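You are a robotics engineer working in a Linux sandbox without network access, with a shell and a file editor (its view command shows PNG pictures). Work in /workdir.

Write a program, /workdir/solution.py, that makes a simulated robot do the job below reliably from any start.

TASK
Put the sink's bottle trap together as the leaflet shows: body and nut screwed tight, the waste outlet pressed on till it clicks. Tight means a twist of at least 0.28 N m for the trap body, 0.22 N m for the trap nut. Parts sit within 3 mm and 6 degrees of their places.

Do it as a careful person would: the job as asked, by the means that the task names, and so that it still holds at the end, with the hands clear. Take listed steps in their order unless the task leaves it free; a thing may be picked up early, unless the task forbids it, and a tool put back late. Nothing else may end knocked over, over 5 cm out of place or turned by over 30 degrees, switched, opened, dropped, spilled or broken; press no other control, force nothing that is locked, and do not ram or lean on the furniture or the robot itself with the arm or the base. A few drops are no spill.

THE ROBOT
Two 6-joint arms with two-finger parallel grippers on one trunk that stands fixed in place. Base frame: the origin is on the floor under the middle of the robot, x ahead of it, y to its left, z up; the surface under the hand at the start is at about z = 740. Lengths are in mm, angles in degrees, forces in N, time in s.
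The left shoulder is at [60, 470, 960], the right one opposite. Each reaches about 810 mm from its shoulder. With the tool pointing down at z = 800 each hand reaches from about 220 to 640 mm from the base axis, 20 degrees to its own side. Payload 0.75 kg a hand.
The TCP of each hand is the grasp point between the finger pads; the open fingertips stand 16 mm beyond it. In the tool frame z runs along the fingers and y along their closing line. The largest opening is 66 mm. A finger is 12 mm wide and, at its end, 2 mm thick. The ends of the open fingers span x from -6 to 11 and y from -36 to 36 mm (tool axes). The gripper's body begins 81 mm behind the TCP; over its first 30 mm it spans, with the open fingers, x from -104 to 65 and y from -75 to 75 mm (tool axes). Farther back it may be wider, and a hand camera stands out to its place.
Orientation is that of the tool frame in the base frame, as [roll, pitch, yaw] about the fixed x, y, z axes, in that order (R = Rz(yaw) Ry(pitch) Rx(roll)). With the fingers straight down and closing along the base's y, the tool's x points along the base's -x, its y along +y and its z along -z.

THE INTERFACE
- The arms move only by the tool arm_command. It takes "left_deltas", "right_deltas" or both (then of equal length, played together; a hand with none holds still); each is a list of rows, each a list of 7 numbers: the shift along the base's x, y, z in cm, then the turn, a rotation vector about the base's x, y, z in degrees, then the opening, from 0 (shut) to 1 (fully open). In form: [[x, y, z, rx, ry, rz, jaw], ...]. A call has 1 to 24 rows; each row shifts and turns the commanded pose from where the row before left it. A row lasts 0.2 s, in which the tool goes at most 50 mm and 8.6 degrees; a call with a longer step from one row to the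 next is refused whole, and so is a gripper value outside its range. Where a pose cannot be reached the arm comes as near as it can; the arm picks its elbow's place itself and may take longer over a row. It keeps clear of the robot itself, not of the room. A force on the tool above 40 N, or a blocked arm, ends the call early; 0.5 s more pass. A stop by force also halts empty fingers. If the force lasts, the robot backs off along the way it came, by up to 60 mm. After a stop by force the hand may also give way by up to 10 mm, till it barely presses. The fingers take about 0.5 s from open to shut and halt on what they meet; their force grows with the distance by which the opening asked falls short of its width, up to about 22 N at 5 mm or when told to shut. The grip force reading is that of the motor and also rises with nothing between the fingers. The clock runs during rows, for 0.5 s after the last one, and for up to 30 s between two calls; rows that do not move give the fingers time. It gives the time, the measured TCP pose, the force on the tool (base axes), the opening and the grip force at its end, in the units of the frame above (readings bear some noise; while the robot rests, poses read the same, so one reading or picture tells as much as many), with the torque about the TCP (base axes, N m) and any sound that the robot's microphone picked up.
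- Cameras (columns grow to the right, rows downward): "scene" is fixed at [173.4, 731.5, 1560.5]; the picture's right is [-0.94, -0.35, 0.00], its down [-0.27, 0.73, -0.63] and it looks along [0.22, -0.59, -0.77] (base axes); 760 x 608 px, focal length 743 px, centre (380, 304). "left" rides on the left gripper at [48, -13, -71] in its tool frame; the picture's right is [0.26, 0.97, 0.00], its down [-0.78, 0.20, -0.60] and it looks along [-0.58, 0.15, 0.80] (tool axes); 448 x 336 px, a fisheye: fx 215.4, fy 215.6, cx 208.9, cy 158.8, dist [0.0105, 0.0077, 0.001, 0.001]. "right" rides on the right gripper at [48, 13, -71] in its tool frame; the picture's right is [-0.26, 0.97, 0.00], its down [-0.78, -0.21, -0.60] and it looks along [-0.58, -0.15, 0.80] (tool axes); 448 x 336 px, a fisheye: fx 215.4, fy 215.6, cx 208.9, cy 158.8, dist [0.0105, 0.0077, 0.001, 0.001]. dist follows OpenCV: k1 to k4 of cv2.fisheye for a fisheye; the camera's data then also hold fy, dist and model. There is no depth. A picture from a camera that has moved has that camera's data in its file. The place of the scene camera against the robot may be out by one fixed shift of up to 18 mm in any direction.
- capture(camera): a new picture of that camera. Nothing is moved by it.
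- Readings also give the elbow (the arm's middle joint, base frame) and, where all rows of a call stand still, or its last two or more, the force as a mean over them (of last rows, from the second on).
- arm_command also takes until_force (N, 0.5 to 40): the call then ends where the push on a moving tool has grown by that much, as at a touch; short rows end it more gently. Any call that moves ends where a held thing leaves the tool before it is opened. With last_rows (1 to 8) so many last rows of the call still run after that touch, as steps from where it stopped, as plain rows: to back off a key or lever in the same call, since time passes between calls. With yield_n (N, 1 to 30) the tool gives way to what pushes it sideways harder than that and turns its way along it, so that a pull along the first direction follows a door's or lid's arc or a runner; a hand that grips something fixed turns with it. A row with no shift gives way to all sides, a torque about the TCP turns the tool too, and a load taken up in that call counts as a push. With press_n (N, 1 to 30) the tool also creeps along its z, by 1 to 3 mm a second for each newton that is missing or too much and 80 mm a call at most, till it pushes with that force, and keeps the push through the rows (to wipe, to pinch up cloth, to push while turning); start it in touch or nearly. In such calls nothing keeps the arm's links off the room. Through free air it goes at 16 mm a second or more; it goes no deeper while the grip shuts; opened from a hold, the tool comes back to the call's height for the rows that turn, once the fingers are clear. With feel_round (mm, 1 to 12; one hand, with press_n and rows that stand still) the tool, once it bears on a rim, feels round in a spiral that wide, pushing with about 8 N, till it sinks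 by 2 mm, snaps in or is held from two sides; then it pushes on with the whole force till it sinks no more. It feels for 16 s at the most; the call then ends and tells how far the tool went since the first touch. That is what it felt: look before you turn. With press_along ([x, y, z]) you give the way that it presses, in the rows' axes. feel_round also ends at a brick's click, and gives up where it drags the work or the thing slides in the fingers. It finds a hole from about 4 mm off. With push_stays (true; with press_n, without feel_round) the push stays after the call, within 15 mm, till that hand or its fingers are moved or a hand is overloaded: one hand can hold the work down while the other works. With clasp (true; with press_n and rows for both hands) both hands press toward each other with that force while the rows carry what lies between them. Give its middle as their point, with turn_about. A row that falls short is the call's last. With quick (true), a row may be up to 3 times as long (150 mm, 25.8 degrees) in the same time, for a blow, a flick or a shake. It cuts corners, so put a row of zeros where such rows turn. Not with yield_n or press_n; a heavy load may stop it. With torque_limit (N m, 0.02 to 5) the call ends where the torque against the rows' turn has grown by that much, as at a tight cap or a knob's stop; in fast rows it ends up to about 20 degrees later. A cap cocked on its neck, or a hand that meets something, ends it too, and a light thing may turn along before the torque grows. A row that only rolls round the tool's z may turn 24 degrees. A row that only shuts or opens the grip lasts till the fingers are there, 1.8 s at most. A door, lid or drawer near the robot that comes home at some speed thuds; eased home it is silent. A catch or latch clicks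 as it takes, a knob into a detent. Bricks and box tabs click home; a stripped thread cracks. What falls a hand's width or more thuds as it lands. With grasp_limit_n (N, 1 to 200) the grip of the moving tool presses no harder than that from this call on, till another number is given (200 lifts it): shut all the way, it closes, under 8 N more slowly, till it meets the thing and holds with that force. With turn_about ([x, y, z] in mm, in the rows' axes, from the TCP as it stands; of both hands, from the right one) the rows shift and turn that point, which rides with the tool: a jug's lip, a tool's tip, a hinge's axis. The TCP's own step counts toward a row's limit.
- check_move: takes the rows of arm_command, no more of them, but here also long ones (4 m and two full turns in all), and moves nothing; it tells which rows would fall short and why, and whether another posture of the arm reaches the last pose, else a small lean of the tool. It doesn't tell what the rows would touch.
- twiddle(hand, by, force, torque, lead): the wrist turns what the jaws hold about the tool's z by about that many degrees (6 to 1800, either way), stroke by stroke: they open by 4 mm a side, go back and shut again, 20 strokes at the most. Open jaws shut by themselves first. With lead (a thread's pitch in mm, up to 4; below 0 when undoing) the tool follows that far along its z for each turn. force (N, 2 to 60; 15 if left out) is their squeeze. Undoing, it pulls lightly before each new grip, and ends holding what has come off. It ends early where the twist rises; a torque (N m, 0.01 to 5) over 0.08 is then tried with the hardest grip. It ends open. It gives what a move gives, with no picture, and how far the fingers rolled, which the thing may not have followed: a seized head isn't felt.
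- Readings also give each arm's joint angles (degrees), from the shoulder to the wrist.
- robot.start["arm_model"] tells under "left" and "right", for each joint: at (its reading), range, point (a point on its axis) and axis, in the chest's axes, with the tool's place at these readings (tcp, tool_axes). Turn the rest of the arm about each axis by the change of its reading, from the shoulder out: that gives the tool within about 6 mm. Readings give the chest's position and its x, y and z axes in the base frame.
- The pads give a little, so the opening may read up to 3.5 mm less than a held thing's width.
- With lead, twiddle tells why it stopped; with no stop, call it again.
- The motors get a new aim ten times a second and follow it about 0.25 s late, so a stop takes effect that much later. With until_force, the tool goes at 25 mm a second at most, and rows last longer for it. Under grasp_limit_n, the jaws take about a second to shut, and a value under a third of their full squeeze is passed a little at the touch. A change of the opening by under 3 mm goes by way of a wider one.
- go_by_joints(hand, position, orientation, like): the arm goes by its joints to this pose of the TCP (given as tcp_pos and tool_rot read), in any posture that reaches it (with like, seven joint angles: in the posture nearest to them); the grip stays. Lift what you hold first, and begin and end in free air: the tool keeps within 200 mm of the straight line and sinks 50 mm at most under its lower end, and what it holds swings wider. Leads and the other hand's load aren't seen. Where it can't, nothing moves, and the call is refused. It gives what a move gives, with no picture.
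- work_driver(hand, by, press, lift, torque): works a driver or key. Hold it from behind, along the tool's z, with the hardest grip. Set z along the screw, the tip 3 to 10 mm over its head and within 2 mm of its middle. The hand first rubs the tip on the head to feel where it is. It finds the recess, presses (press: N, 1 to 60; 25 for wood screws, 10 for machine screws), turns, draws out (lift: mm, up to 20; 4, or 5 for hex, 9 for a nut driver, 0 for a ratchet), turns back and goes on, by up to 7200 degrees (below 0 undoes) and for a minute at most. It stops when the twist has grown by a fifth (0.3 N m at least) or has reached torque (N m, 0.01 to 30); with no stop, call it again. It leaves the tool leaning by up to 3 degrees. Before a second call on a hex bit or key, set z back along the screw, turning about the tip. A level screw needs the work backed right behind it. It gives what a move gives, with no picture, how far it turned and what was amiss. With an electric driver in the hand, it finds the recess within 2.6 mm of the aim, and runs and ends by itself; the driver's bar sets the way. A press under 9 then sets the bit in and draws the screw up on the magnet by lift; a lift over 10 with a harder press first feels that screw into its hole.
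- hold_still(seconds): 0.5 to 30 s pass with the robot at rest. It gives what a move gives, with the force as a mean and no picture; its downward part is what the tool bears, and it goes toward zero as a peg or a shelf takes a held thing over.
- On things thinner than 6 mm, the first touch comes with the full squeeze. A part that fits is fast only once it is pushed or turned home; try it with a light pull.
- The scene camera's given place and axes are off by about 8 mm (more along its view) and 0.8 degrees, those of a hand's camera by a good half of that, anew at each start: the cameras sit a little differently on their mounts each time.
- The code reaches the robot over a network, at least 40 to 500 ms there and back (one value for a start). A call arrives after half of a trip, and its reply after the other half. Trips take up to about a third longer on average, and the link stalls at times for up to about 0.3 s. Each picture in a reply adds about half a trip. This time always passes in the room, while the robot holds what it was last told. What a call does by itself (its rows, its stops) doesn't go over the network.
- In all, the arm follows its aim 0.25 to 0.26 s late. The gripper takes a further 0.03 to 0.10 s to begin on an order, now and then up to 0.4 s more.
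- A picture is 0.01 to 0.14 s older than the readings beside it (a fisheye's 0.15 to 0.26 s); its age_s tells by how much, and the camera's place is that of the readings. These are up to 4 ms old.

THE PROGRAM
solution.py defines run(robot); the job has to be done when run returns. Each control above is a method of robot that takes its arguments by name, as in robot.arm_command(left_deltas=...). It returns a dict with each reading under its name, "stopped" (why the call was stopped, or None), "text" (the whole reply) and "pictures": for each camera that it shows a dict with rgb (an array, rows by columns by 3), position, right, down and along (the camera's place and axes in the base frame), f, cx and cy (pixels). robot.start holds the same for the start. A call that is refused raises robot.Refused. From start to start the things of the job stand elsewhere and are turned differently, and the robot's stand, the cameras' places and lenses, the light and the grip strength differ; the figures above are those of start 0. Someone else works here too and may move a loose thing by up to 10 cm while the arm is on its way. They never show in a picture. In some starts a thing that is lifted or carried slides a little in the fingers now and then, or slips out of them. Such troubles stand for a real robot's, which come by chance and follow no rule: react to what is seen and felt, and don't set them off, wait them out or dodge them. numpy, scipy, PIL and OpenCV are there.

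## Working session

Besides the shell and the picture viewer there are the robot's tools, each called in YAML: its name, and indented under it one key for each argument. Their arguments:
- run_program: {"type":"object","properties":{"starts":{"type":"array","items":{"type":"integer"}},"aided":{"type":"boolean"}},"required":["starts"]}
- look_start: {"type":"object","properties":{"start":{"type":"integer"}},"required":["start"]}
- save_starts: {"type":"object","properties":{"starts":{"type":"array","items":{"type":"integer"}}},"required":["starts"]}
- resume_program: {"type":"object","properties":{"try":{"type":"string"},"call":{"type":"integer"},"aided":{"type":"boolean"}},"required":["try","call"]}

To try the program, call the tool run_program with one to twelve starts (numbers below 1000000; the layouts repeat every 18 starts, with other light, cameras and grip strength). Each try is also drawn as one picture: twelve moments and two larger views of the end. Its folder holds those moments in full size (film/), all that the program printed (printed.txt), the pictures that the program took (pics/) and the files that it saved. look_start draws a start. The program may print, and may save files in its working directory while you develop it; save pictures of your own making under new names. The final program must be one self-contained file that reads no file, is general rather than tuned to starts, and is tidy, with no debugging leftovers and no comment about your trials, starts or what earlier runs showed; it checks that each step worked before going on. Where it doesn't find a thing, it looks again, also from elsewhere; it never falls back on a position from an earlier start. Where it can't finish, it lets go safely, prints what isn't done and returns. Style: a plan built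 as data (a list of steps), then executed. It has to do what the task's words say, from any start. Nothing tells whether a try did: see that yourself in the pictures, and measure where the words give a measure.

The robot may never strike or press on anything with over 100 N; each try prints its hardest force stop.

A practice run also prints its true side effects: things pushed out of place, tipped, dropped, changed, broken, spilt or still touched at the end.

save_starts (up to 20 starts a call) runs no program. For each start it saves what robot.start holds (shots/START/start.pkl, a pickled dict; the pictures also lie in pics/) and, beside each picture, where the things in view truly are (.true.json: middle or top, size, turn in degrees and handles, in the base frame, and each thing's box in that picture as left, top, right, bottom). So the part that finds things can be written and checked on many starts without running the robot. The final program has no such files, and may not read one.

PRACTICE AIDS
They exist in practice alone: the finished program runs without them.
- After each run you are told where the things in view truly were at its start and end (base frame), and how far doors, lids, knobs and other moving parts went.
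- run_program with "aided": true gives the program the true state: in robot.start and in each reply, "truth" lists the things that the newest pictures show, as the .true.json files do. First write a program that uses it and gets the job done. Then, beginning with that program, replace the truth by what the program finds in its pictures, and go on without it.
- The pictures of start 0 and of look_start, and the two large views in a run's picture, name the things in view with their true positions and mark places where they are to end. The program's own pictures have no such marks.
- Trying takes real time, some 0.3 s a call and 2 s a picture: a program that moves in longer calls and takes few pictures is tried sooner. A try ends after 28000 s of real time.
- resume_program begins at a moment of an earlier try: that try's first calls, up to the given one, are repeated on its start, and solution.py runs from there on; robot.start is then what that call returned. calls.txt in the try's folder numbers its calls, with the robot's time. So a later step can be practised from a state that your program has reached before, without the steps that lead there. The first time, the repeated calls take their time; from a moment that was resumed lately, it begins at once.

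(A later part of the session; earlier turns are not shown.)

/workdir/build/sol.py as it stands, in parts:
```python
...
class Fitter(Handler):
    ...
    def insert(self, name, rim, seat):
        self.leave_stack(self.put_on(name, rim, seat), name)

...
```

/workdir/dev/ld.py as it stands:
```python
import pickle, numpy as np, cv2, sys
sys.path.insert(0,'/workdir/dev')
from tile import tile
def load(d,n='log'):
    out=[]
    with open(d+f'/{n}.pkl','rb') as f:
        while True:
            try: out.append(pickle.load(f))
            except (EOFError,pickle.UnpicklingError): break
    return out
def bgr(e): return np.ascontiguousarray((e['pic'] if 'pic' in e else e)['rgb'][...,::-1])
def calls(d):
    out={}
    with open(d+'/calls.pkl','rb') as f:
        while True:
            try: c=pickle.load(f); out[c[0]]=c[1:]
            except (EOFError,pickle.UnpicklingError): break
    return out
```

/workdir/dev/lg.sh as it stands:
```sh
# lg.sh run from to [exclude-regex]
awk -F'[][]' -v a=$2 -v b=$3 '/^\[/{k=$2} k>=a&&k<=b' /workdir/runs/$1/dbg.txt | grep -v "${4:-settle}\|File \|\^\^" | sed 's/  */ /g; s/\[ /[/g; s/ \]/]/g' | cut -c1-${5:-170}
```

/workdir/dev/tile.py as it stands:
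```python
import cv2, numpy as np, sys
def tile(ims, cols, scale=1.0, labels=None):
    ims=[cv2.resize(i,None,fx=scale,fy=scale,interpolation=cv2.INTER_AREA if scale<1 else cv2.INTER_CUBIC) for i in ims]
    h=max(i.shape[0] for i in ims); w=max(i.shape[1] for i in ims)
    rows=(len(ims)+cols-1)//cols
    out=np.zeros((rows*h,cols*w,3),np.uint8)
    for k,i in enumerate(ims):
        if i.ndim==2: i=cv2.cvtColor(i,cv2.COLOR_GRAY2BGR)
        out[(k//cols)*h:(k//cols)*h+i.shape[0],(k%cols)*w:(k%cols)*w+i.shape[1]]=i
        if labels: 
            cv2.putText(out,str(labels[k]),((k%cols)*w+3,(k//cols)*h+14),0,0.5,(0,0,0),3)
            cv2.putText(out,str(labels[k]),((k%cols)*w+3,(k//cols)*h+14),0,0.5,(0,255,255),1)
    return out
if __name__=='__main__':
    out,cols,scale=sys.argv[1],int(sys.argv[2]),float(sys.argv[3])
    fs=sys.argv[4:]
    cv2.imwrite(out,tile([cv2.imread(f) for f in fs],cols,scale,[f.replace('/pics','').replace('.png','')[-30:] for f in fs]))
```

```bash
cd /workdir && cat > dev/mv.py <<'EOF'
import sys; sys.path.insert(0,'/workdir/dev')
from ld import *
np.set_printoptions(suppress=True,precision=0,linewidth=200)
# lists jumps of things that no hand was near
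for d in sys.argv[1:]:
    C=calls('/workdir/runs/'+d); last={}; tcp=None
    for k in sorted(C):
        n,kw,r=C[k]
        if 'left_tcp_pos' in r: tcp=np.array([r['left_tcp_pos'],r['right_tcp_pos']]); w=[r['left_gripper_width'],r['right_gripper_width']]; t=r['time_s']
        for th in r.get('truth',[]):
            nm=th['name']; c=np.array(th['centre'])
            if nm in last and np.linalg.norm(c-last[nm][1])>12 and np.linalg.norm(tcp-c,axis=1).min()>70 and c[2]<800:
                print(d,nm,'calls',last[nm][0],k,'t',last[nm][2],t,last[nm][1],c,'tcp',tcp[0],tcp[1],'tilt',th['tilt'])
            last[nm]=(k,c,t)
EOF
python3 dev/mv.py 019_start5 019_start7 019_start0; ls runs/ | tail -30; ls runs/019_start7 | grep -v '^v0' ; cat runs/019_start7/printed.txt | head
```

```text
019_start5 blue tray calls 1 1 t 3.8 3.8 [418. 370. 746.] [408. -70. 746.] tcp [ 310.  171. 1082.] [ 299. -380. 1000.] tilt 0
019_start5 blue tray calls 1 2 t 3.8 8.7 [408. -70. 746.] [418. 370. 746.] tcp [430. 440. 960.] [ 298. -380. 1000.] tilt 0
019_start5 blue tray calls 2 2 t 8.7 8.7 [418. 370. 746.] [408. -70. 746.] tcp [430. 440. 960.] [ 298. -380. 1000.] tilt 0
019_start5 blue tray calls 2 3 t 8.7 8.7 [408. -70. 746.] [418. 370. 746.] tcp [430. 440. 960.] [ 298. -380. 1000.] tilt 0
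019_start5 blue tray calls 3 3 t 8.7 8.7 [418. 370. 746.] [408. -70. 746.] tcp [430. 440. 960.] [ 298. -380. 1000.] tilt 0
019_start5 blue tray calls 3 4 t 8.7 11.7 [408. -70. 746.] [418. 370. 746.] tcp [489. 420. 957.] [ 298. -380. 1000.] tilt 0
019_start5 blue tray calls 4 4 t 11.7 11.7 [418. 370. 746.] [408. -70. 746.] tcp [489. 420. 957.] [ 298. -380. 1000.] tilt 0
019_start5 blue tray calls 4 5 t 11.7 11.7 [408. -70. 746.] [418. 370. 746.] tcp [489. 420. 957.] [ 298. -380. 1000.] tilt 0
019_start5 blue tray calls 5 5 t 11.7 11.7 [418. 370. 746.] [408. -70. 746.] tcp [489. 420. 957.] [ 298. -380. 1000.] tilt 0
019_start5 blue tray calls 6 6 t 15.5 15.5 [408. -70. 746.] [418. 370. 746.] tcp [378. 151. 939.] [ 298. -381. 1000.] tilt 0
019_start5 blue tray calls 6 7 t 15.5 15.5 [418. 370. 746.] [408. -70. 746.] tcp [378. 151. 939.] [ 298. -381. 1000.] tilt 0
019_start5 blue tray calls 7 7 t 15.5 15.5 [408. -70. 746.] [418. 370. 746.] tcp [378. 151. 939.] [ 298. -381. 1000.] tilt 0
019_start5 blue tray calls 7 8 t 15.5 18.8 [418. 370. 746.] [408. -70. 746.] tcp [350. 110. 950.] [ 298. -381. 1000.] tilt 0
019_start5 blue tray calls 8 8 t 18.8 18.8 [408. -70. 746.] [418. 370. 746.] tcp [350. 110. 950.] [ 298. -381. 1000.] tilt 0
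019_start5 blue tray calls 8 9 t 18.8 18.8 [418. 370. 746.] [408. -70. 746.] tcp [350. 110. 950.] [ 298. -381. 1000.] tilt 0
019_start5 blue tray calls 9 9 t 18.8 18.8 [408. -70. 746.] [418. 370. 746.] tcp [350. 110. 950.] [ 298. -381. 1000.] tilt 0
019_start5 blue tray calls 9 10 t 18.8 24.3 [418. 370. 746.] [408. -70. 746.] tcp [311.  52. 959.] [ 298. -381. 1000.] tilt 0
019_start5 blue tray calls 10 10 t 24.3 24.3 [408. -70. 746.] [418. 370. 746.] tcp [311.  52. 959.] [ 298. -381. 1000.] tilt 0
019_start5 blue tray calls 10 11 t 24.3 24.3 [418. 370. 746.] [408. -70. 746.] tcp [311.  52. 959.] [ 298. -381. 1000.] tilt 0
019_start5 blue tray calls 11 11 t 24.3 24.3 [408. -70. 746.] [418. 370. 746.] tcp [311.  52. 959.] [ 298. -381. 1000.] tilt 0
019_start5 blue tray calls 11 12 t 24.3 26.9 [418. 370. 746.] [408. -70. 746.] tcp [410. 102. 946.] [ 298. -381. 1000.] tilt 0
019_start5 blue tray calls 12 12 t 26.9 26.9 [408. -70. 746.] [418. 370. 746.] tcp [410. 102. 946.] [ 298. -381. 1000.] tilt 0
019_start5 blue tray calls 12 13 t 26.9 26.9 [418. 370. 746.] [408. -70. 746.] tcp [410. 102. 946.] [ 298. -381. 1000.] tilt 0
019_start5 blue tray calls 13 13 t 26.9 26.9 [408. -70. 746.] [418. 370. 746.] tcp [410. 102. 946.] [ 298. -381. 1000.] tilt 0
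019_start5 blue tray calls 14 14 t 31.1 31.1 [418. 370. 746.] [408. -70. 746.] tcp [451. 261. 959.] [ 298. -381. 1000.] tilt 0
019_start5 blue tray calls 14 15 t 31.1 31.1 [408. -70. 746.] [418. 370. 746.] tcp [451. 261. 959.] [ 298. -381. 1000.] tilt 0
019_start5 blue tray calls 15 15 t 31.1 31.1 [418. 370. 746.] [408. -70. 746.] tcp [451. 261. 959.] [ 298. -381. 1000.] tilt 0
019_start5 blue tray calls 15 16 t 31.1 35.1 [408. -70. 746.] [418. 370. 746.] tcp [340. 228. 951.] [ 298. -381. 1000.] tilt 0
019_start5 blue tray calls 16 16 t 35.1 35.1 [418. 370. 746.] [408. -70. 746.] tcp [340. 228. 951.] [ 298. -381. 1000.] tilt 0
019_start5 blue tray calls 16 17 t 35.1 35.1 [408. -70. 746.] [418. 370. 746.] tcp [340. 228. 951.] [ 298. -381. 1000.] tilt 0
019_start5 blue tray calls 17 17 t 35.1 35.1 [418. 370. 746.] [408. -70. 746.] tcp [340. 228. 951.] [ 298. -381. 1000.] tilt 0
019_start5 blue tray calls 17 18 t 35.1 38.6 [408. -70. 746.] [418. 370. 746.] tcp [ 299.  380. 1002.] [ 298. -381. 1000.] tilt 0
019_start5 blue tray calls 18 18 t 38.6 38.6 [418. 370. 746.] [408. -70. 746.] tcp [ 299.  380. 1002.] [ 298. -381. 1000.] tilt 0
019_start5 blue tray calls 18 19 t 38.6 38.6 [408. -70. 746.] [418. 370. 746.] tcp [ 299.  380. 1002.] [ 298. -381. 1000.] tilt 0
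019_start5 blue tray calls 19 19 t 38.6 38.6 [418. 370. 746.] [408. -70. 746.] tcp [ 299.  380. 1002.] [ 298. -381. 1000.] tilt 0
019_start5 blue tray calls 19 20 t 38.6 45.1 [408. -70. 746.] [418. 370. 746.] tcp [ 299.  380. 1002.] [ 430. -279.  958.] tilt 0
019_start5 blue tray calls 20 20 t 45.1 45.1 [418. 370. 746.] [408. -70. 746.] tcp [ 299.  380. 1002.] [ 430. -279.  958.] tilt 0
019_start5 blue tray calls 20 21 t 45.1 46.2 [408. -70. 746.] [418. 370. 746.] tcp [ 299.  380. 1002.] [ 430. -279.  958.] tilt 0
019_start5 blue tray calls 21 21 t 46.2 46.2 [418. 370. 746.] [408. -70. 746.] tcp [ 299.  380. 1002.] [ 430. -279.  958.] tilt 0
019_start5 blue tray calls 21 22 t 46.2 46.2 [408. -70. 746.] [418. 370. 746.] tcp [ 299.  380. 1002.] [ 430. -279.  958.] tilt 0
019_start5 blue tray calls 22 22 t 46.2 46.2 [418. 370. 746.] [408. -70. 746.] tcp [ 299.  380. 1002.] [ 430. -279.  958.] tilt 0
019_start5 blue tray calls 22 23 t 46.2 49.5 [408. -70. 746.] [418. 370. 746.] tcp [ 298.  380. 1002.] [ 489. -259.  957.] tilt 0
019_start5 blue tray calls 23 23 t 49.5 49.5 [418. 370. 746.] [408. -70. 746.] tcp [ 298.  380. 1002.] [ 489. -259.  957.] tilt 0
019_start5 blue tray calls 23 24 t 49.5 49.5 [408. -70. 746.] [418. 370. 746.] tcp [ 298.  380. 1002.] [ 489. -259.  957.] tilt 0
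019_start5 blue tray calls 24 24 t 49.5 49.5 [418. 370. 746.] [408. -70. 746.] tcp [ 298.  380. 1002.] [ 489. -259.  957.] tilt 0
019_start5 blue tray calls 25 25 t 53.0 53.0 [408. -70. 746.] [418. 370. 746.] tcp [ 298.  380. 1002.] [378.  12. 935.] tilt 0
019_start5 blue tray calls 25 26 t 53.0 53.0 [418. 370. 746.] [408. -70. 746.] tcp [ 298.  380. 1002.] [378.  12. 935.] tilt 0
019_start5 blue tray calls 26 26 t 53.0 53.0 [408. -70. 746.] [418. 370. 746.] tcp [ 298.  380. 1002.] [378.  12. 935.] tilt 0
019_start5 blue tray calls 26 27 t 53.0 56.0 [418. 370. 746.] [408. -70. 746.] tcp [ 298.  381. 1002.] [353.  51. 951.] tilt 0
019_start5 blue tray calls 27 27 t 56.0 56.0 [408. -70. 746.] [418. 370. 746.] tcp [ 298.  381. 1002.] [353.  51. 951.] tilt 0
019_start5 blue tray calls 27 28 t 56.0 56.0 [418. 370. 746.] [408. -70. 746.] tcp [ 298.  381. 1002.] [353.  51. 951.] tilt 0
019_start5 blue tray calls 28 28 t 56.0 56.0 [408. -70. 746.] [418. 370. 746.] tcp [ 298.  381. 1002.] [353.  51. 951.] tilt 0
019_start5 blue tray calls 29 29 t 61.7 61.7 [418. 370. 746.] [408. -70. 746.] tcp [ 298.  381. 1002.] [312. 108. 957.] tilt 0
019_start5 blue tray calls 29 30 t 61.7 61.7 [408. -70. 746.] [418. 370. 746.] tcp [ 298.  381. 1002.] [312. 108. 957.] tilt 0
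019_start5 blue tray calls 30 30 t 61.7 61.7 [418. 370. 746.] [408. -70. 746.] tcp [ 298.  381. 1002.] [312. 108. 957.] tilt 0
019_start5 blue tray calls 31 31 t 64.2 64.2 [408. -70. 746.] [418. 370. 746.] tcp [ 298.  381. 1002.] [413.  58. 947.] tilt 0
019_start5 blue tray calls 31 32 t 64.2 64.2 [418. 370. 746.] [408. -70. 746.] tcp [ 298.  381. 1002.] [413.  58. 947.] tilt 0
019_start5 blue tray calls 32 32 t 64.2 64.2 [408. -70. 746.] [418. 370. 746.] tcp [ 298.  381. 1002.] [413.  58. 947.] tilt 0
019_start5 blue tray calls 32 33 t 64.2 68.3 [418. 370. 746.] [408. -70. 746.] tcp [ 298.  381. 1002.] [ 450. -100.  964.] tilt 0
019_start5 blue tray calls 33 33 t 68.3 68.3 [408. -70. 746.] [418. 370. 746.] tcp [ 298.  381. 1002.] [ 450. -100.  964.] tilt 0
019_start5 blue tray calls 33 34 t 68.3 68.3 [418. 370. 746.] [408. -70. 746.] tcp [ 298.  381. 1002.] [ 450. -100.  964.] tilt 0
019_start5 blue tray calls 34 34 t 68.3 68.3 [408. -70. 746.] [418. 370. 746.] tcp [ 298.  381. 1002.] [ 450. -100.  964.] tilt 0
019_start5 blue tray calls 34 35 t 68.3 72.3 [418. 370. 746.] [408. -70. 746.] tcp [ 298.  381. 1002.] [337. -71. 949.] tilt 0
019_start5 blue tray calls 35 35 t 72.3 72.3 [408. -70. 746.] [418. 370. 746.] tcp [ 298.  381. 1002.] [337. -71. 949.] tilt 0
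019_start5 blue tray calls 35 36 t 72.3 72.3 [418. 370. 746.] [408. -70. 746.] tcp [ 298.  381. 1002.] [337. -71. 949.] tilt 0
019_start5 blue tray calls 36 36 t 72.3 72.3 [408. -70. 746.] [418. 370. 746.] tcp [ 298.  381. 1002.] [337. -71. 949.] tilt 0
019_start5 blue tray calls 37 37 t 77.3 77.3 [418. 370. 746.] [408. -70. 746.] tcp [ 298.  381. 1002.] [ 298. -380. 1001.] tilt 0
019_start5 blue tray calls 37 38 t 77.3 77.3 [408. -70. 746.] [418. 370. 746.] tcp [ 298.  381. 1002.] [ 298. -380. 1001.] tilt 0
019_start5 blue tray calls 38 38 t 77.3 77.3 [418. 370. 746.] [408. -70. 746.] tcp [ 298.  381. 1002.] [ 298. -380. 1001.] tilt 0
019_start5 blue tray calls 38 39 t 77.3 77.3 [408. -70. 746.] [418. 370. 746.] tcp [ 298.  381. 1002.] [ 298. -380. 1001.] tilt 0
019_start5 blue tray calls 39 39 t 77.3 77.3 [418. 370. 746.] [408. -70. 746.] tcp [ 298.  381. 1002.] [ 298. -380. 1001.] tilt 0
019_start5 blue tray calls 40 40 t 104.8 104.8 [408. -70. 746.] [418. 370. 746.] tcp [432. 118. 843.] [ 297. -381. 1001.] tilt 0
019_start5 blue tray calls 40 41 t 104.8 104.8 [418. 370. 746.] [408. -70. 746.] tcp [432. 118. 843.] [ 297. -381. 1001.] tilt 0
019_start5 blue tray calls 41 41 t 104.8 104.8 [408. -70. 746.] [418. 370. 746.] tcp [432. 118. 843.] [ 297. -381. 1001.] tilt 0
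019_start5 blue tray calls 41 42 t 104.8 106.9 [418. 370. 746.] [408. -70. 746.] tcp [433. 118. 829.] [ 297. -381. 1001.] tilt 0
019_start5 blue tray calls 42 42 t 106.9 106.9 [408. -70. 746.] [418. 370. 746.] tcp [433. 118. 829.] [ 297. -381. 1001.] tilt 0
019_start5 blue tray calls 42 43 t 106.9 108.4 [418. 370. 746.] [408. -70. 746.] tcp [432. 119. 829.] [ 297. -381. 1001.] tilt 0
019_start5 blue tray calls 43 43 t 108.4 108.4 [408. -70. 746.] [418. 370. 746.] tcp [432. 119. 829.] [ 297. -381. 1001.] tilt 0
019_start5 blue tray calls 43 44 t 108.4 110.0 [418. 370. 746.] [408. -70. 746.] tcp [432. 119. 831.] [ 297. -381. 1001.] tilt 0
019_start5 blue tray calls 44 44 t 110.0 110.0 [408. -70. 746.] [418. 370. 746.] tcp [432. 119. 831.] [ 297. -381. 1001.] tilt 0
019_start5 blue tray calls 44 45 t 110.0 111.5 [418. 370. 746.] [408. -70. 746.] tcp [435. 117. 835.] [ 297. -381. 1001.] tilt 0
019_start5 blue tray calls 45 45 t 111.5 111.5 [408. -70. 746.] [418. 370. 746.] tcp [435. 117. 835.] [ 297. -381. 1001.] tilt 0
019_start5 blue tray calls 45 46 t 111.5 113.0 [418. 370. 746.] [408. -70. 746.] tcp [435. 116. 835.] [ 297. -381. 1001.] tilt 0
019_start5 blue tray calls 46 46 t 113.0 113.0 [408. -70. 746.] [418. 370. 746.] tcp [435. 116. 835.] [ 297. -381. 1001.] tilt 0
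019_start5 blue tray calls 46 47 t 113.0 114.5 [418. 370. 746.] [408. -70. 746.] tcp [433. 117. 833.] [ 297. -381. 1002.] tilt 0
019_start5 blue tray calls 47 47 t 114.5 114.5 [408. -70. 746.] [418. 370. 746.] tcp [433. 117. 833.] [ 297. -381. 1002.] tilt 0
019_start5 blue tray calls 47 48 t 114.5 114.5 [418. 370. 746.] [408. -70. 746.] tcp [433. 117. 833.] [ 297. -381. 1002.] tilt 0
019_start5 blue tray calls 48 48 t 114.5 114.5 [408. -70. 746.] [418. 370. 746.] tcp [433. 117. 833.] [ 297. -381. 1002.] tilt 0
019_start5 blue tray calls 48 49 t 114.5 117.8 [418. 370. 746.] [408. -70. 746.] tcp [432. 118. 797.] [ 297. -381. 1002.] tilt 0
019_start5 blue tray calls 49 49 t 117.8 117.8 [408. -70. 746.] [418. 370. 746.] tcp [432. 118. 797.] [ 297. -381. 1002.] tilt 0
019_start5 blue tray calls 49 50 t 117.8 119.3 [418. 370. 746.] [408. -70. 746.] tcp [432. 118. 796.] [ 297. -381. 1002.] tilt 0
019_start5 blue tray calls 50 50 t 119.3 119.3 [408. -70. 746.] [418. 370. 746.] tcp [432. 118. 796.] [ 297. -381. 1002.] tilt 0
019_start5 blue tray calls 50 51 t 119.3 120.8 [418. 370. 746.] [408. -70. 746.] tcp [433. 119. 794.] [ 297. -381. 1002.] tilt 0
019_start5 blue tray calls 51 51 t 120.8 120.8 [408. -70. 746.] [418. 370. 746.] tcp [433. 119. 794.] [ 297. -381. 1002.] tilt 0
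019_start5 blue tray calls 51 52 t 120.8 122.3 [418. 370. 746.] [408. -70. 746.] tcp [434. 118. 795.] [ 296. -381. 1002.] tilt 0
019_start5 blue tray calls 52 52 t 122.3 122.3 [408. -70. 746.] [418. 370. 746.] tcp [434. 118. 795.] [ 296. -381. 1002.] tilt 0
019_start5 blue tray calls 52 53 t 122.3 123.8 [418. 370. 746.] [408. -70. 746.] tcp [434. 118. 797.] [ 296. -381. 1002.] tilt 0
019_start5 blue tray calls 53 53 t 123.8 123.8 [408. -70. 746.] [418. 370. 746.] tcp [434. 118. 797.] [ 296. -381. 1002.] tilt 0
019_start5 blue tray calls 53 54 t 123.8 125.3 [418. 370. 746.] [408. -70. 746.] tcp [434. 118. 797.] [ 296. -381. 1002.] tilt 0
019_start5 blue tray calls 54 54 t 125.3 125.3 [408. -70. 746.] [418. 370. 746.] tcp [434. 118. 797.] [ 296. -381. 1002.] tilt 0
019_start5 blue tray calls 54 55 t 125.3 127.2 [418. 370. 746.] [408. -70. 746.] tcp [433. 119. 797.] [ 296. -381. 1002.] tilt 0
019_start5 blue tray calls 55 55 t 127.2 127.2 [408. -70. 746.] [418. 370. 746.] tcp [433. 119. 797.] [ 296. -381. 1002.] tilt 0
019_start5 blue tray calls 55 56 t 127.2 128.9 [418. 370. 746.] [408. -70. 746.] tcp [432. 118. 812.] [ 296. -381. 1002.] tilt 0
019_start5 blue tray calls 56 56 t 128.9 128.9 [408. -70. 746.] [418. 370. 746.] tcp [432. 118. 812.] [ 296. -381. 1002.] tilt 0
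019_start5 blue tray calls 56 57 t 128.9 130.4 [418. 370. 746.] [408. -70. 746.] tcp [419.  92. 814.] [ 296. -381. 1002.] tilt 0
019_start5 blue tray calls 57 57 t 130.4 130.4 [408. -70. 746.] [418. 370. 746.] tcp [419.  92. 814.] [ 296. -381. 1002.] tilt 0
019_start5 blue tray calls 57 58 t 130.4 132.2 [418. 370. 746.] [408. -70. 746.] tcp [421.  90. 801.] [ 296. -381. 1002.] tilt 0
019_start5 blue tray calls 58 58 t 132.2 132.2 [408. -70. 746.] [418. 370. 746.] tcp [421.  90. 801.] [ 296. -381. 1002.] tilt 0
019_start5 blue tray calls 58 59 t 132.2 134.5 [418. 370. 746.] [408. -70. 746.] tcp [420.  91. 796.] [ 296. -381. 1002.] tilt 0
019_start5 blue tray calls 59 59 t 134.5 134.5 [408. -70. 746.] [418. 370. 746.] tcp [420.  91. 796.] [ 296. -381. 1002.] tilt 0
019_start5 blue tray calls 59 60 t 134.5 136.1 [418. 370. 746.] [408. -70. 746.] tcp [420.  91. 796.] [ 296. -381. 1002.] tilt 0
019_start5 blue tray calls 60 60 t 136.1 136.1 [408. -70. 746.] [418. 370. 746.] tcp [420.  91. 796.] [ 296. -381. 1002.] tilt 0
019_start5 blue tray calls 60 61 t 136.1 137.6 [418. 370. 746.] [408. -70. 746.] tcp [419.  91. 797.] [ 296. -381. 1002.] tilt 0
019_start5 blue tray calls 61 61 t 137.6 137.6 [408. -70. 746.] [418. 370. 746.] tcp [419.  91. 797.] [ 296. -381. 1002.] tilt 0
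019_start5 blue tray calls 61 62 t 137.6 139.1 [418. 370. 746.] [408. -70. 746.] tcp [420.  91. 797.] [ 296. -381. 1002.] tilt 0
019_start5 blue tray calls 62 62 t 139.1 139.1 [408. -70. 746.] [418. 370. 746.] tcp [420.  91. 797.] [ 296. -381. 1002.] tilt 0
019_start5 blue tray calls 62 63 t 139.1 141.2 [418. 370. 746.] [408. -70. 746.] tcp [420.  91. 846.] [ 296. -381. 1002.] tilt 0
019_start5 blue tray calls 63 63 t 141.2 141.2 [408. -70. 746.] [418. 370. 746.] tcp [420.  91. 846.] [ 296. -381. 1002.] tilt 0
< truncated lines 119-2535 >
... 746.] [397. 353. 746.] tcp [417. 107. 896.] [ 301. -379. 1005.] tilt 0
019_start0 blue tray calls 430 431 t 821.6 823.4 [397. 353. 746.] [408. -25. 746.] tcp [417. 107. 896.] [ 301. -379. 1005.] tilt 0
019_start0 blue tray calls 431 431 t 823.4 823.4 [408. -25. 746.] [397. 353. 746.] tcp [417. 107. 896.] [ 301. -379. 1005.] tilt 0
019_start0 blue tray calls 431 432 t 823.4 827.9 [397. 353. 746.] [408. -25. 746.] tcp [421. 108. 895.] [ 301. -379. 1005.] tilt 0
019_start0 blue tray calls 432 432 t 827.9 827.9 [408. -25. 746.] [397. 353. 746.] tcp [421. 108. 895.] [ 301. -379. 1005.] tilt 0
019_start0 blue tray calls 432 433 t 827.9 827.9 [397. 353. 746.] [408. -25. 746.] tcp [421. 108. 895.] [ 301. -379. 1005.] tilt 0
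019_start0 blue tray calls 433 433 t 827.9 827.9 [408. -25. 746.] [397. 353. 746.] tcp [421. 108. 895.] [ 301. -379. 1005.] tilt 0
019_start0 blue tray calls 433 434 t 827.9 830.1 [397. 353. 746.] [408. -25. 746.] tcp [420. 109. 895.] [ 301. -379. 1005.] tilt 0
019_start0 blue tray calls 434 434 t 830.1 830.1 [408. -25. 746.] [397. 353. 746.] tcp [420. 109. 895.] [ 301. -379. 1005.] tilt 0
019_start0 blue tray calls 434 435 t 830.1 831.6 [397. 353. 746.] [408. -25. 746.] tcp [421. 108. 895.] [ 301. -379. 1005.] tilt 0
019_start0 blue tray calls 435 435 t 831.6 831.6 [408. -25. 746.] [397. 353. 746.] tcp [421. 108. 895.] [ 301. -379. 1005.] tilt 0
019_start0 blue tray calls 435 436 t 831.6 833.2 [397. 353. 746.] [408. -25. 746.] tcp [420. 109. 895.] [ 301. -379. 1005.] tilt 0
019_start0 blue tray calls 436 436 t 833.2 833.2 [408. -25. 746.] [397. 353. 746.] tcp [420. 109. 895.] [ 301. -379. 1005.] tilt 0
019_start0 blue tray calls 436 437 t 833.2 834.5 [397. 353. 746.] [408. -25. 746.] tcp [420. 109. 895.] [ 301. -379. 1005.] tilt 0
019_start0 blue tray calls 437 437 t 834.5 834.5 [408. -25. 746.] [397. 353. 746.] tcp [420. 109. 895.] [ 301. -379. 1005.] tilt 0
019_start0 blue tray calls 437 438 t 834.5 839.3 [397. 353. 746.] [408. -25. 746.] tcp [420. 108. 895.] [ 301. -379. 1005.] tilt 0
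019_start0 blue tray calls 438 438 t 839.3 839.3 [408. -25. 746.] [397. 353. 746.] tcp [420. 108. 895.] [ 301. -379. 1005.] tilt 0
019_start0 blue tray calls 438 439 t 839.3 839.3 [397. 353. 746.] [408. -25. 746.] tcp [420. 108. 895.] [ 301. -379. 1005.] tilt 0
019_start0 blue tray calls 439 439 t 839.3 839.3 [408. -25. 746.] [397. 353. 746.] tcp [420. 108. 895.] [ 301. -379. 1005.] tilt 0
019_start0 blue tray calls 439 440 t 839.3 842.8 [397. 353. 746.] [408. -25. 746.] tcp [419. 108. 966.] [ 301. -379. 1005.] tilt 0
019_start0 blue tray calls 440 440 t 842.8 842.8 [408. -25. 746.] [397. 353. 746.] tcp [419. 108. 966.] [ 301. -379. 1005.] tilt 0
019_start0 blue tray calls 440 441 t 842.8 845.1 [397. 353. 746.] [408. -25. 746.] tcp [419. 107. 965.] [ 301. -379. 1005.] tilt 0
019_start0 blue tray calls 441 441 t 845.1 845.1 [408. -25. 746.] [397. 353. 746.] tcp [419. 107. 965.] [ 301. -379. 1005.] tilt 0
019_start0 blue tray calls 441 442 t 845.1 845.1 [397. 353. 746.] [408. -25. 746.] tcp [419. 107. 965.] [ 301. -379. 1005.] tilt 0
019_start0 blue tray calls 442 442 t 845.1 845.1 [408. -25. 746.] [397. 353. 746.] tcp [419. 107. 965.] [ 301. -379. 1005.] tilt 0
019_start0 blue tray calls 442 443 t 845.1 850.9 [397. 353. 746.] [408. -25. 746.] tcp [421. 108. 972.] [ 301. -379. 1005.] tilt 0
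019_start0 blue tray calls 443 443 t 850.9 850.9 [408. -25. 746.] [397. 353. 746.] tcp [421. 108. 972.] [ 301. -379. 1005.] tilt 0
019_start0 blue tray calls 443 444 t 850.9 850.9 [397. 353. 746.] [408. -25. 746.] tcp [421. 108. 972.] [ 301. -379. 1005.] tilt 0
019_start0 blue tray calls 444 444 t 850.9 850.9 [408. -25. 746.] [397. 353. 746.] tcp [421. 108. 972.] [ 301. -379. 1005.] tilt 0
019_start0 blue tray calls 444 445 t 850.9 856.4 [397. 353. 746.] [408. -25. 746.] tcp [420. 110. 967.] [ 301. -379. 1005.] tilt 0
019_start0 blue tray calls 445 445 t 856.4 856.4 [408. -25. 746.] [397. 353. 746.] tcp [420. 110. 967.] [ 301. -379. 1005.] tilt 0
019_start0 blue tray calls 445 446 t 856.4 856.4 [397. 353. 746.] [408. -25. 746.] tcp [420. 110. 967.] [ 301. -379. 1005.] tilt 0
019_start0 blue tray calls 446 446 t 856.4 856.4 [408. -25. 746.] [397. 353. 746.] tcp [420. 110. 967.] [ 301. -379. 1005.] tilt 0
019_start0 blue tray calls 446 447 t 856.4 861.8 [397. 353. 746.] [408. -25. 746.] tcp [420. 110. 966.] [ 301. -379. 1005.] tilt 0
019_start0 blue tray calls 447 447 t 861.8 861.8 [408. -25. 746.] [397. 353. 746.] tcp [420. 110. 966.] [ 301. -379. 1005.] tilt 0
019_start0 blue tray calls 447 448 t 861.8 861.8 [397. 353. 746.] [408. -25. 746.] tcp [420. 110. 966.] [ 301. -379. 1005.] tilt 0
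019_start0 blue tray calls 448 448 t 861.8 861.8 [408. -25. 746.] [397. 353. 746.] tcp [420. 110. 966.] [ 301. -379. 1005.] tilt 0
019_start0 blue tray calls 448 449 t 861.8 866.1 [397. 353. 746.] [408. -25. 746.] tcp [420. 108. 894.] [ 301. -379. 1005.] tilt 0
019_start0 blue tray calls 449 449 t 866.1 866.1 [408. -25. 746.] [397. 353. 746.] tcp [420. 108. 894.] [ 301. -379. 1005.] tilt 0
019_start0 blue tray calls 449 450 t 866.1 867.7 [397. 353. 746.] [408. -25. 746.] tcp [418. 109. 892.] [ 301. -379. 1005.] tilt 0
019_start0 blue tray calls 450 450 t 867.7 867.7 [408. -25. 746.] [397. 353. 746.] tcp [418. 109. 892.] [ 301. -379. 1005.] tilt 0
019_start0 blue tray calls 450 451 t 867.7 869.2 [397. 353. 746.] [408. -25. 746.] tcp [418. 108. 897.] [ 301. -379. 1005.] tilt 0
019_start0 blue tray calls 451 451 t 869.2 869.2 [408. -25. 746.] [397. 353. 746.] tcp [418. 108. 897.] [ 301. -379. 1005.] tilt 0
019_start0 blue tray calls 451 452 t 869.2 870.7 [397. 353. 746.] [408. -25. 746.] tcp [420. 108. 897.] [ 301. -379. 1005.] tilt 0
019_start0 blue tray calls 452 452 t 870.7 870.7 [408. -25. 746.] [397. 353. 746.] tcp [420. 108. 897.] [ 301. -379. 1005.] tilt 0
019_start0 blue tray calls 452 453 t 870.7 872.7 [397. 353. 746.] [408. -25. 746.] tcp [420. 108. 897.] [ 301. -379. 1005.] tilt 0
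019_start0 blue tray calls 453 453 t 872.7 872.7 [408. -25. 746.] [397. 353. 746.] tcp [420. 108. 897.] [ 301. -379. 1005.] tilt 0
019_start0 blue tray calls 453 454 t 872.7 876.4 [397. 353. 746.] [408. -25. 746.] tcp [418. 110. 967.] [ 301. -379. 1005.] tilt 0
019_start0 blue tray calls 454 454 t 876.4 876.4 [408. -25. 746.] [397. 353. 746.] tcp [418. 110. 967.] [ 301. -379. 1005.] tilt 0
019_start0 blue tray calls 454 455 t 876.4 879.8 [397. 353. 746.] [408. -25. 746.] tcp [418. 109. 974.] [ 301. -379. 1005.] tilt 0
019_start0 blue tray calls 455 455 t 879.8 879.8 [408. -25. 746.] [397. 353. 746.] tcp [418. 109. 974.] [ 301. -379. 1005.] tilt 0
019_start0 blue tray calls 455 456 t 879.8 881.3 [397. 353. 746.] [408. -25. 746.] tcp [418. 109. 974.] [ 301. -379. 1005.] tilt 0
019_start0 blue tray calls 456 456 t 881.3 881.3 [408. -25. 746.] [397. 353. 746.] tcp [418. 109. 974.] [ 301. -379. 1005.] tilt 0
019_start0 blue tray calls 456 457 t 881.3 887.2 [397. 353. 746.] [408. -25. 746.] tcp [419. 109. 975.] [376.  39. 942.] tilt 0
019_start0 blue tray calls 457 457 t 887.2 887.2 [408. -25. 746.] [397. 353. 746.] tcp [419. 109. 975.] [376.  39. 942.] tilt 0
019_start0 blue tray calls 457 458 t 887.2 888.4 [397. 353. 746.] [408. -25. 746.] tcp [419. 109. 975.] [377.  39. 942.] tilt 0
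019_start0 blue tray calls 458 458 t 888.4 888.4 [408. -25. 746.] [397. 353. 746.] tcp [419. 109. 975.] [377.  39. 942.] tilt 0
019_start0 blue tray calls 458 459 t 888.4 890.7 [397. 353. 746.] [408. -25. 746.] tcp [419. 109. 976.] [384.  49. 874.] tilt 0
019_start0 blue tray calls 459 459 t 890.7 890.7 [408. -25. 746.] [397. 353. 746.] tcp [419. 109. 976.] [384.  49. 874.] tilt 0
019_start0 blue tray calls 459 460 t 890.7 890.7 [397. 353. 746.] [408. -25. 746.] tcp [419. 109. 976.] [384.  49. 874.] tilt 0
019_start0 blue tray calls 460 460 t 890.7 890.7 [408. -25. 746.] [397. 353. 746.] tcp [419. 109. 976.] [384.  49. 874.] tilt 0
019_start0 blue tray calls 460 461 t 890.7 893.2 [397. 353. 746.] [408. -25. 746.] tcp [419. 108. 976.] [391.  64. 860.] tilt 0
019_start0 blue tray calls 461 461 t 893.2 893.2 [408. -25. 746.] [397. 353. 746.] tcp [419. 108. 976.] [391.  64. 860.] tilt 0
019_start0 blue tray calls 461 462 t 893.2 893.2 [397. 353. 746.] [408. -25. 746.] tcp [419. 108. 976.] [391.  64. 860.] tilt 0
019_start0 blue tray calls 462 462 t 893.2 893.2 [408. -25. 746.] [397. 353. 746.] tcp [419. 108. 976.] [391.  64. 860.] tilt 0
019_start0 blue tray calls 462 463 t 893.2 895.6 [397. 353. 746.] [408. -25. 746.] tcp [419. 108. 976.] [391.  65. 864.] tilt 0
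019_start0 blue tray calls 463 463 t 895.6 895.6 [408. -25. 746.] [397. 353. 746.] tcp [419. 108. 976.] [391.  65. 864.] tilt 0
019_start0 blue tray calls 463 464 t 895.6 897.9 [397. 353. 746.] [408. -25. 746.] tcp [419. 108. 976.] [410.  94. 858.] tilt 0
019_start0 blue tray calls 464 464 t 897.9 897.9 [408. -25. 746.] [397. 353. 746.] tcp [419. 108. 976.] [410.  94. 858.] tilt 0
019_start0 blue tray calls 464 465 t 897.9 899.5 [397. 353. 746.] [408. -25. 746.] tcp [419. 109. 977.] [410.  95. 858.] tilt 0
019_start0 blue tray calls 465 465 t 899.5 899.5 [408. -25. 746.] [397. 353. 746.] tcp [419. 109. 977.] [410.  95. 858.] tilt 0
019_start0 blue tray calls 465 466 t 899.5 901.0 [397. 353. 746.] [408. -25. 746.] tcp [419. 109. 977.] [410.  95. 860.] tilt 0
019_start0 blue tray calls 466 466 t 901.0 901.0 [408. -25. 746.] [397. 353. 746.] tcp [419. 109. 977.] [410.  95. 860.] tilt 0
019_start0 blue tray calls 466 467 t 901.0 902.5 [397. 353. 746.] [408. -25. 746.] tcp [419. 109. 977.] [411.  95. 861.] tilt 0
019_start0 blue tray calls 467 467 t 902.5 902.5 [408. -25. 746.] [397. 353. 746.] tcp [419. 109. 977.] [411.  95. 861.] tilt 0
019_start0 blue tray calls 467 468 t 902.5 904.1 [397. 353. 746.] [408. -25. 746.] tcp [420. 109. 977.] [411.  95. 861.] tilt 0
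019_start0 blue tray calls 468 468 t 904.1 904.1 [408. -25. 746.] [397. 353. 746.] tcp [420. 109. 977.] [411.  95. 861.] tilt 0
019_start0 blue tray calls 468 469 t 904.1 905.6 [397. 353. 746.] [408. -25. 746.] tcp [420. 109. 977.] [411.  96. 862.] tilt 0
019_start0 blue tray calls 469 469 t 905.6 905.6 [408. -25. 746.] [397. 353. 746.] tcp [420. 109. 977.] [411.  96. 862.] tilt 0
019_start0 blue tray calls 469 470 t 905.6 907.2 [397. 353. 746.] [408. -25. 746.] tcp [420. 109. 978.] [411.  96. 862.] tilt 0
019_start0 blue tray calls 470 470 t 907.2 907.2 [408. -25. 746.] [397. 353. 746.] tcp [420. 109. 978.] [411.  96. 862.] tilt 0
019_start0 blue tray calls 470 471 t 907.2 908.7 [397. 353. 746.] [408. -25. 746.] tcp [420. 108. 978.] [411.  96. 863.] tilt 0
019_start0 blue tray calls 471 471 t 908.7 908.7 [408. -25. 746.] [397. 353. 746.] tcp [420. 108. 978.] [411.  96. 863.] tilt 0
019_start0 blue tray calls 471 472 t 908.7 910.3 [397. 353. 746.] [408. -25. 746.] tcp [420. 109. 978.] [411.  96. 863.] tilt 0
019_start0 blue tray calls 472 472 t 910.3 910.3 [408. -25. 746.] [397. 353. 746.] tcp [420. 109. 978.] [411.  96. 863.] tilt 0
019_start0 blue tray calls 472 473 t 910.3 911.8 [397. 353. 746.] [408. -25. 746.] tcp [420. 109. 979.] [411.  96. 863.] tilt 0
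019_start0 blue tray calls 473 473 t 911.8 911.8 [408. -25. 746.] [397. 353. 746.] tcp [420. 109. 979.] [411.  96. 863.] tilt 0
019_start0 blue tray calls 473 474 t 911.8 913.4 [397. 353. 746.] [408. -25. 746.] tcp [421. 110. 979.] [411.  96. 864.] tilt 0
019_start0 blue tray calls 474 474 t 913.4 913.4 [408. -25. 746.] [397. 353. 746.] tcp [421. 110. 979.] [411.  96. 864.] tilt 0
019_start0 blue tray calls 474 475 t 913.4 915.0 [397. 353. 746.] [408. -25. 746.] tcp [422. 110. 979.] [411.  96. 864.] tilt 0
019_start0 blue tray calls 475 475 t 915.0 915.0 [408. -25. 746.] [397. 353. 746.] tcp [422. 110. 979.] [411.  96. 864.] tilt 0
019_start0 blue tray calls 475 476 t 915.0 916.5 [397. 353. 746.] [408. -25. 746.] tcp [421. 111. 979.] [410.  97. 864.] tilt 0
019_start0 blue tray calls 476 476 t 916.5 916.5 [408. -25. 746.] [397. 353. 746.] tcp [421. 111. 979.] [410.  97. 864.] tilt 0
019_start0 blue tray calls 476 477 t 916.5 918.1 [397. 353. 746.] [408. -25. 746.] tcp [422. 111. 979.] [410.  96. 864.] tilt 0
019_start0 blue tray calls 477 477 t 918.1 918.1 [408. -25. 746.] [397. 353. 746.] tcp [422. 111. 979.] [410.  96. 864.] tilt 0
019_start0 blue tray calls 477 478 t 918.1 920.1 [397. 353. 746.] [408. -25. 746.] tcp [422. 111. 980.] [409.  97. 864.] tilt 0
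019_start0 blue tray calls 478 478 t 920.1 920.1 [408. -25. 746.] [397. 353. 746.] tcp [422. 111. 980.] [409.  97. 864.] tilt 0
019_start0 blue tray calls 478 479 t 920.1 921.6 [397. 353. 746.] [408. -25. 746.] tcp [423. 111. 980.] [409.  97. 865.] tilt 0
019_start0 blue tray calls 479 479 t 921.6 921.6 [408. -25. 746.] [397. 353. 746.] tcp [423. 111. 980.] [409.  97. 865.] tilt 0
019_start0 blue tray calls 479 480 t 921.6 923.2 [397. 353. 746.] [408. -25. 746.] tcp [423. 112. 980.] [408.  98. 865.] tilt 0
019_start0 blue tray calls 480 480 t 923.2 923.2 [408. -25. 746.] [397. 353. 746.] tcp [423. 112. 980.] [408.  98. 865.] tilt 0
019_start0 blue tray calls 480 481 t 923.2 925.2 [397. 353. 746.] [408. -25. 746.] tcp [424. 113. 980.] [408.  98. 865.] tilt 0
019_start0 blue tray calls 481 481 t 925.2 925.2 [408. -25. 746.] [397. 353. 746.] tcp [424. 113. 980.] [408.  98. 865.] tilt 0
019_start0 blue tray calls 481 482 t 925.2 926.8 [397. 353. 746.] [408. -25. 746.] tcp [425. 113. 980.] [408.  98. 865.] tilt 0
019_start0 blue tray calls 482 482 t 926.8 926.8 [408. -25. 746.] [397. 353. 746.] tcp [425. 113. 980.] [408.  98. 865.] tilt 0
019_start0 blue tray calls 482 483 t 926.8 928.9 [397. 353. 746.] [408. -25. 746.] tcp [425. 113. 980.] [406.  99. 865.] tilt 0
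019_start0 blue tray calls 483 483 t 928.9 928.9 [408. -25. 746.] [397. 353. 746.] tcp [425. 113. 980.] [406.  99. 865.] tilt 0
019_start0 blue tray calls 483 484 t 928.9 930.4 [397. 353. 746.] [408. -25. 746.] tcp [426. 113. 980.] [406.  99. 865.] tilt 0
019_start0 blue tray calls 484 484 t 930.4 930.4 [408. -25. 746.] [397. 353. 746.] tcp [426. 113. 980.] [406.  99. 865.] tilt 0
019_start0 blue tray calls 484 485 t 930.4 932.6 [397. 353. 746.] [408. -25. 746.] tcp [425. 113. 982.] [400. 102. 865.] tilt 0
019_start0 blue tray calls 485 485 t 932.6 932.6 [408. -25. 746.] [397. 353. 746.] tcp [425. 113. 982.] [400. 102. 865.] tilt 0
008_start2
009_start14
009_start2
010_start14
010_start32
010_start50
011_start14
012_start14
013_start14
014_start14
015_start14
016_start14
017_start18
017_start19
017_start21
017_start23
017_start25
017_start26
017_start28
017_start29
017_start30
017_start31
017_start34
017_start35
018_start0
018_start5
018_start7
019_start0
019_start5
019_start7
calls.pkl
calls.txt
dbg.txt
film
film.png
log.pkl
moves.pkl
pics
printed.txt
solution.py
start.pkl
state_0.pkl
state_1.pkl
state_10.pkl
state_2.pkl
state_3.pkl
state_4.pkl
state_5.pkl
state_6.pkl
state_7.pkl
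state_8.pkl
state_9.pkl
```

```bash
cd /workdir && sh dev/lg.sh 019_start0 400 700 "settle\|press \|  load \|stack moved" 170 | tail -42; python3 - <<'EOF'
import sys; sys.path.insert(0,'/workdir/dev')
from ld import *
C=calls('/workdir/runs/019_start7')
print(C[544][2]['text']); print({k:v for k,v in C[543][2].items() if k not in('text',)})
print(C[547][2].get('truth'))
EOF
```

```text
[418] stroke drop 1.7 F [0.9 -1.3 12.8] Mz 0.12 nut [414. 104.] z869 yaw-170 t0 | cup [414. 104.] z740 yaw166 t0
[433] stroke drop 0.7 F [0.5 -0.4 14.2] Mz 0.06 nut [418. 103.] z869 yaw-129 t0 | cup [418. 103.] z740 yaw-152 t0
[440] === 8 tighten the nut t=843 cpu=37
[440] travel left [423.5 104.4 966.7] level 966 spare 4 ends 21 22
[442] travel left [422.6 104.3 967.3] level 964 spare 4 ends 20 22
[444] travel left [422.4 105.3 966.5] level 966 spare 4 ends 25 22
[446] spout err [3.9 0.8 0.7] tilt [-0.4 0.2] yaw 2
[446] lift 74
[453] gripped 48.0
[456] travel right [381.8 37.5 946.3] level 1066 spare -0 ends 60 27
[467] holder 56.7 [0.2 0.7 -0.7]
[468] twist Mz 0.26 fr 0.10 lag -0.93 holder -0.11 47.8 56.7
[469] twist Mz 0.27 fr 0.10 lag -1.05 holder -0.22 48.1 56.7
[470] twist Mz 0.38 fr 0.10 lag -1.26 holder -0.34 48.0 56.7
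[471] twist Mz 0.36 fr 0.10 lag -1.43 holder -0.26 48.0 56.7
[472] twist Mz 0.35 fr 0.10 lag -1.17 holder -0.35 47.7 56.8
[473] twist Mz 0.38 fr 0.10 lag -1.42 holder -0.32 47.7 56.8
[474] twist Mz 0.18 fr 0.10 lag -0.74 holder -0.15 47.5 56.8
[475] twist Mz 0.27 fr 0.10 lag -0.93 holder -0.2 46.6 56.8
[476] twist Mz 0.36 fr 0.10 lag -1.21 holder -0.3 46.4 56.8
[477] twist Mz 0.38 fr 0.10 lag -1.19 holder -0.28 46.5 56.8
[478] twist Mz 0.29 fr 0.10 lag -0.70 holder -0.22 45.8 56.8
[479] twist Mz 0.16 fr 0.10 lag -1.03 holder -0.12 45.1 56.8
[480] twist Mz 0.27 fr 0.10 lag -1.01 holder -0.27 44.5 56.8
[481] twist Mz 0.32 fr 0.10 lag -0.92 holder -0.18 44.0 56.8
[482] twist Mz 0.07 fr 0.10 lag -0.68 holder -0.01 42.8 56.8
[483] twist Mz 0.15 fr 0.10 lag -0.80 holder -0.1 41.7 56.8
[484] twist Mz 0.21 fr 0.10 lag -0.77 holder -0.15 40.6 56.8
[485] REPLY arm_command {'stopped': 'stopped in row 3 (left hand): the held thing left the tool; the commanded pose is now the measured one', 'stopped in row 3 (left hand
[485] **step.details)
 arm.roll(3)
 self.send([*np.linspace(self.aim, aim, int(abs(by) / 20) + 2)[1:], aim, aim])
 raise Failed(f"the {self.side} arm stopped short: {reply['stopped'] or 'out of reach'}")
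sol.Failed: the left arm stopped short: stopped in row 3 (left hand): the held thing left the tool; the commanded pose is now the measured one

time_s: 856.9
left_tcp_pos: [300.5, 377.8, 1004.0]
left_tool_rot: [-179.1, -16.3, -177.3]
left_force: [-0.2, 0.7, 0.2]
left_moment: [-0.04, -0.03, -0.03]
left_gripper_width: 66.2
left_gripper_force: 0.0
left_joint angles: [16.2, -8.0, 0.0, 111.5, 6.1, 91.8, 18.4]
left_elbow: [76.7, 466.9, 1261.4]
right_tcp_pos: [338.6, -1.5, 976.5]
right_tool_rot: [178.0, 6.9, -121.8]
right_force: [-2.5, -4.2, 2.6]
right_moment: [0.07, -0.01, -0.01]
right_gripper_width: 58.5
right_gripper_force: 33.0
right_joint angles: [58.5, 35.1, 0.0, 54.3, 1.9, 83.8, 0.1]
right_elbow: [177.2, -281.4, 1171.0]
right joints allow a turn about the tool's z of: [170.0, -170.0]
chest position: [0.1, 0.1, 959.9]
chest axes: [[1.0, 0.0, 0.0], [0.0, 1.0, 0.0], [0.0, 0.0, 1.0]]
heard: snap
{'stopped': None, 'time_s': 855.5, 'left_tcp_pos': [300.5, 377.8, 1004.0], 'left_tool_rot': [-179.1, -16.3, -177.3], 'left_force': [0.4, -0.2, -0.6], 'left_moment': [-0.02, 0.01, -0.02], 'left_gripper_width': 66.2, 'left_gripper_force': 0.1, 'left_joint angles': [16.2, -8.0, 0.0, 111.5, 6.1, 91.8, 18.4], 'left_elbow': [76.7, 466.9, 1261.4], 'right_tcp_pos': [339.3, -0.9, 978.0], 'right_tool_rot': [178.0, 7.2, -121.9], 'right_force': [1.6, 1.8, 2.6], 'right_moment': [-0.03, 0.0, -0.04], 'right_gripper_width': 58.5, 'right_gripper_force': 33.0, 'right_joint angles': [58.5, 35.0, 0.0, 54.1, 2.0, 83.7, 0.1], 'right_elbow': [174.5, -281.9, 1173.7], "right joints allow a turn about the tool's z of": [170.0, -170.0], 'chest position': [0.1, 0.1, 959.9], 'chest axes': [[1.0, 0.0, 0.0], [0.0, 1.0, 0.0], [0.0, 0.0, 1.0]], 'truth': [{'name': 'trap cup', 'centre': [340.0, -9.0, 777.0], 'size': [58.0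, 58.0, 66.0], 'yaw': -149.0, 'tilt': 0, 'foot_top_z': [744.0, 810.0]}, {'name': 'black trap seal', 'centre': [341.0, -9.0, 798.0], 'size': [58.0, 58.0, 4.0], 'yaw': 65.0, 'tilt': 0, 'foot_top_z': [796.0, 800.0]}, {'name': 'inlet pipe', 'centre': [341.0, -9.0, 890.0], 'size': [31.0, 31.0, 100.0], 'yaw': 116.0, 'tilt': 1, 'foot_top_z': [840.0, 940.0]}, {'name': 'red washer', 'centre': [341.0, -9.0, 888.0], 'size': [39.0, 39.0, 9.0], 'yaw': -86.0, 'tilt': 0, 'foot_top_z': [884.0, 893.0]}, {'name': 'waste sieve', 'centre': [467.0, 139.0, 758.0], 'size': [44.0, 44.0, 37.0], 'yaw': 128.0, 'tilt': 0, 'foot_top_z': [740.0, 777.0]}, {'name': 'trap body', 'centre': [350.0, -20.0, 842.0], 'size': [87.0, 58.0, 84.0], 'yaw': -48.0, 'tilt': 0, 'foot_top_z': [800.0, 884.0]}, {'name': 'trap nut', 'centre': [340.0, -9.0, 885.0], 'size': [48.0, 48.0, 24.0], 'yaw': 42.0, 'tilt': 0, 'foot_top_z': [873.0, 897.0]}, {'name': 'waste outlet', 'centre': [342.0, -8.0, 947.0], 'size': [59.0, 59.0, 42.0], 'yaw': 25.0, 'tilt': 2, 'foot_top_z': [924.0, 969.0]}, {'name': 'blue tray', 'centre': [359.0, -26.0, 746.0], 'size': [170.0, 250.0, 13.0], 'yaw': -90.0, 'tilt': 0, 'foot_top_z': [740.0, 753.0]}, {'name': 'blue tray', 'centre': [329.0, 373.0, 746.0], 'size': [190.0, 250.0, 13.0], 'yaw': -83.0, 'tilt': 0, 'foot_top_z': [740.0, 753.0]}, {'name': 'bottle trap leaflet', 'centre': [661.0, 312.0, 873.0], 'size': [420.0, 193.0, 265.0], 'yaw': -106.0, 'tilt': 0, 'foot_top_z': [740.0, 1005.0]}]}
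[{'name': 'trap cup', 'centre': [341.0, -9.0, 777.0], 'size': [58.0, 58.0, 66.0], 'yaw': -149.0, 'tilt': 0, 'foot_top_z': [744.0, 811.0]}, {'name': 'black trap seal', 'centre': [341.0, -9.0, 798.0], 'size': [58.0, 58.0, 4.0], 'yaw': 65.0, 'tilt': 0, 'foot_top_z': [796.0, 800.0]}, {'name': 'inlet pipe', 'centre': [341.0, -8.0, 890.0], 'size': [31.0, 31.0, 100.0], 'yaw': 116.0, 'tilt': 1, 'foot_top_z': [840.0, 940.0]}, {'name': 'red washer', 'centre': [341.0, -8.0, 888.0], 'size': [39.0, 39.0, 9.0], 'yaw': -86.0, 'tilt': 0, 'foot_top_z': [884.0, 893.0]}, {'name': 'waste sieve', 'centre': [467.0, 139.0, 758.0], 'size': [44.0, 44.0, 37.0], 'yaw': 128.0, 'tilt': 0, 'foot_top_z': [740.0, 777.0]}, {'name': 'trap body', 'centre': [350.0, -19.0, 842.0], 'size': [87.0, 58.0, 84.0], 'yaw': -48.0, 'tilt': 0, 'foot_top_z': [800.0, 884.0]}, {'name': 'trap nut', 'centre': [341.0, -8.0, 885.0], 'size': [48.0, 48.0, 24.0], 'yaw': 42.0, 'tilt': 0, 'foot_top_z': [873.0, 897.0]}, {'name': 'waste outlet', 'centre': [342.0, -8.0, 945.0], 'size': [59.0, 59.0, 42.0], 'yaw': 25.0, 'tilt': 1, 'foot_top_z': [923.0, 967.0]}, {'name': 'blue tray', 'centre': [359.0, -26.0, 746.0], 'size': [170.0, 250.0, 13.0], 'yaw': -90.0, 'tilt': 0, 'foot_top_z': [740.0, 753.0]}, {'name': 'blue tray', 'centre': [329.0, 373.0, 746.0], 'size': [190.0, 250.0, 13.0], 'yaw': -83.0, 'tilt': 0, 'foot_top_z': [740.0, 753.0]}, {'name': 'bottle trap leaflet', 'centre': [661.0, 312.0, 873.0], 'size': [420.0, 193.0, 265.0], 'yaw': -106.0, 'tilt': 0, 'foot_top_z': [740.0, 1005.0]}]
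```

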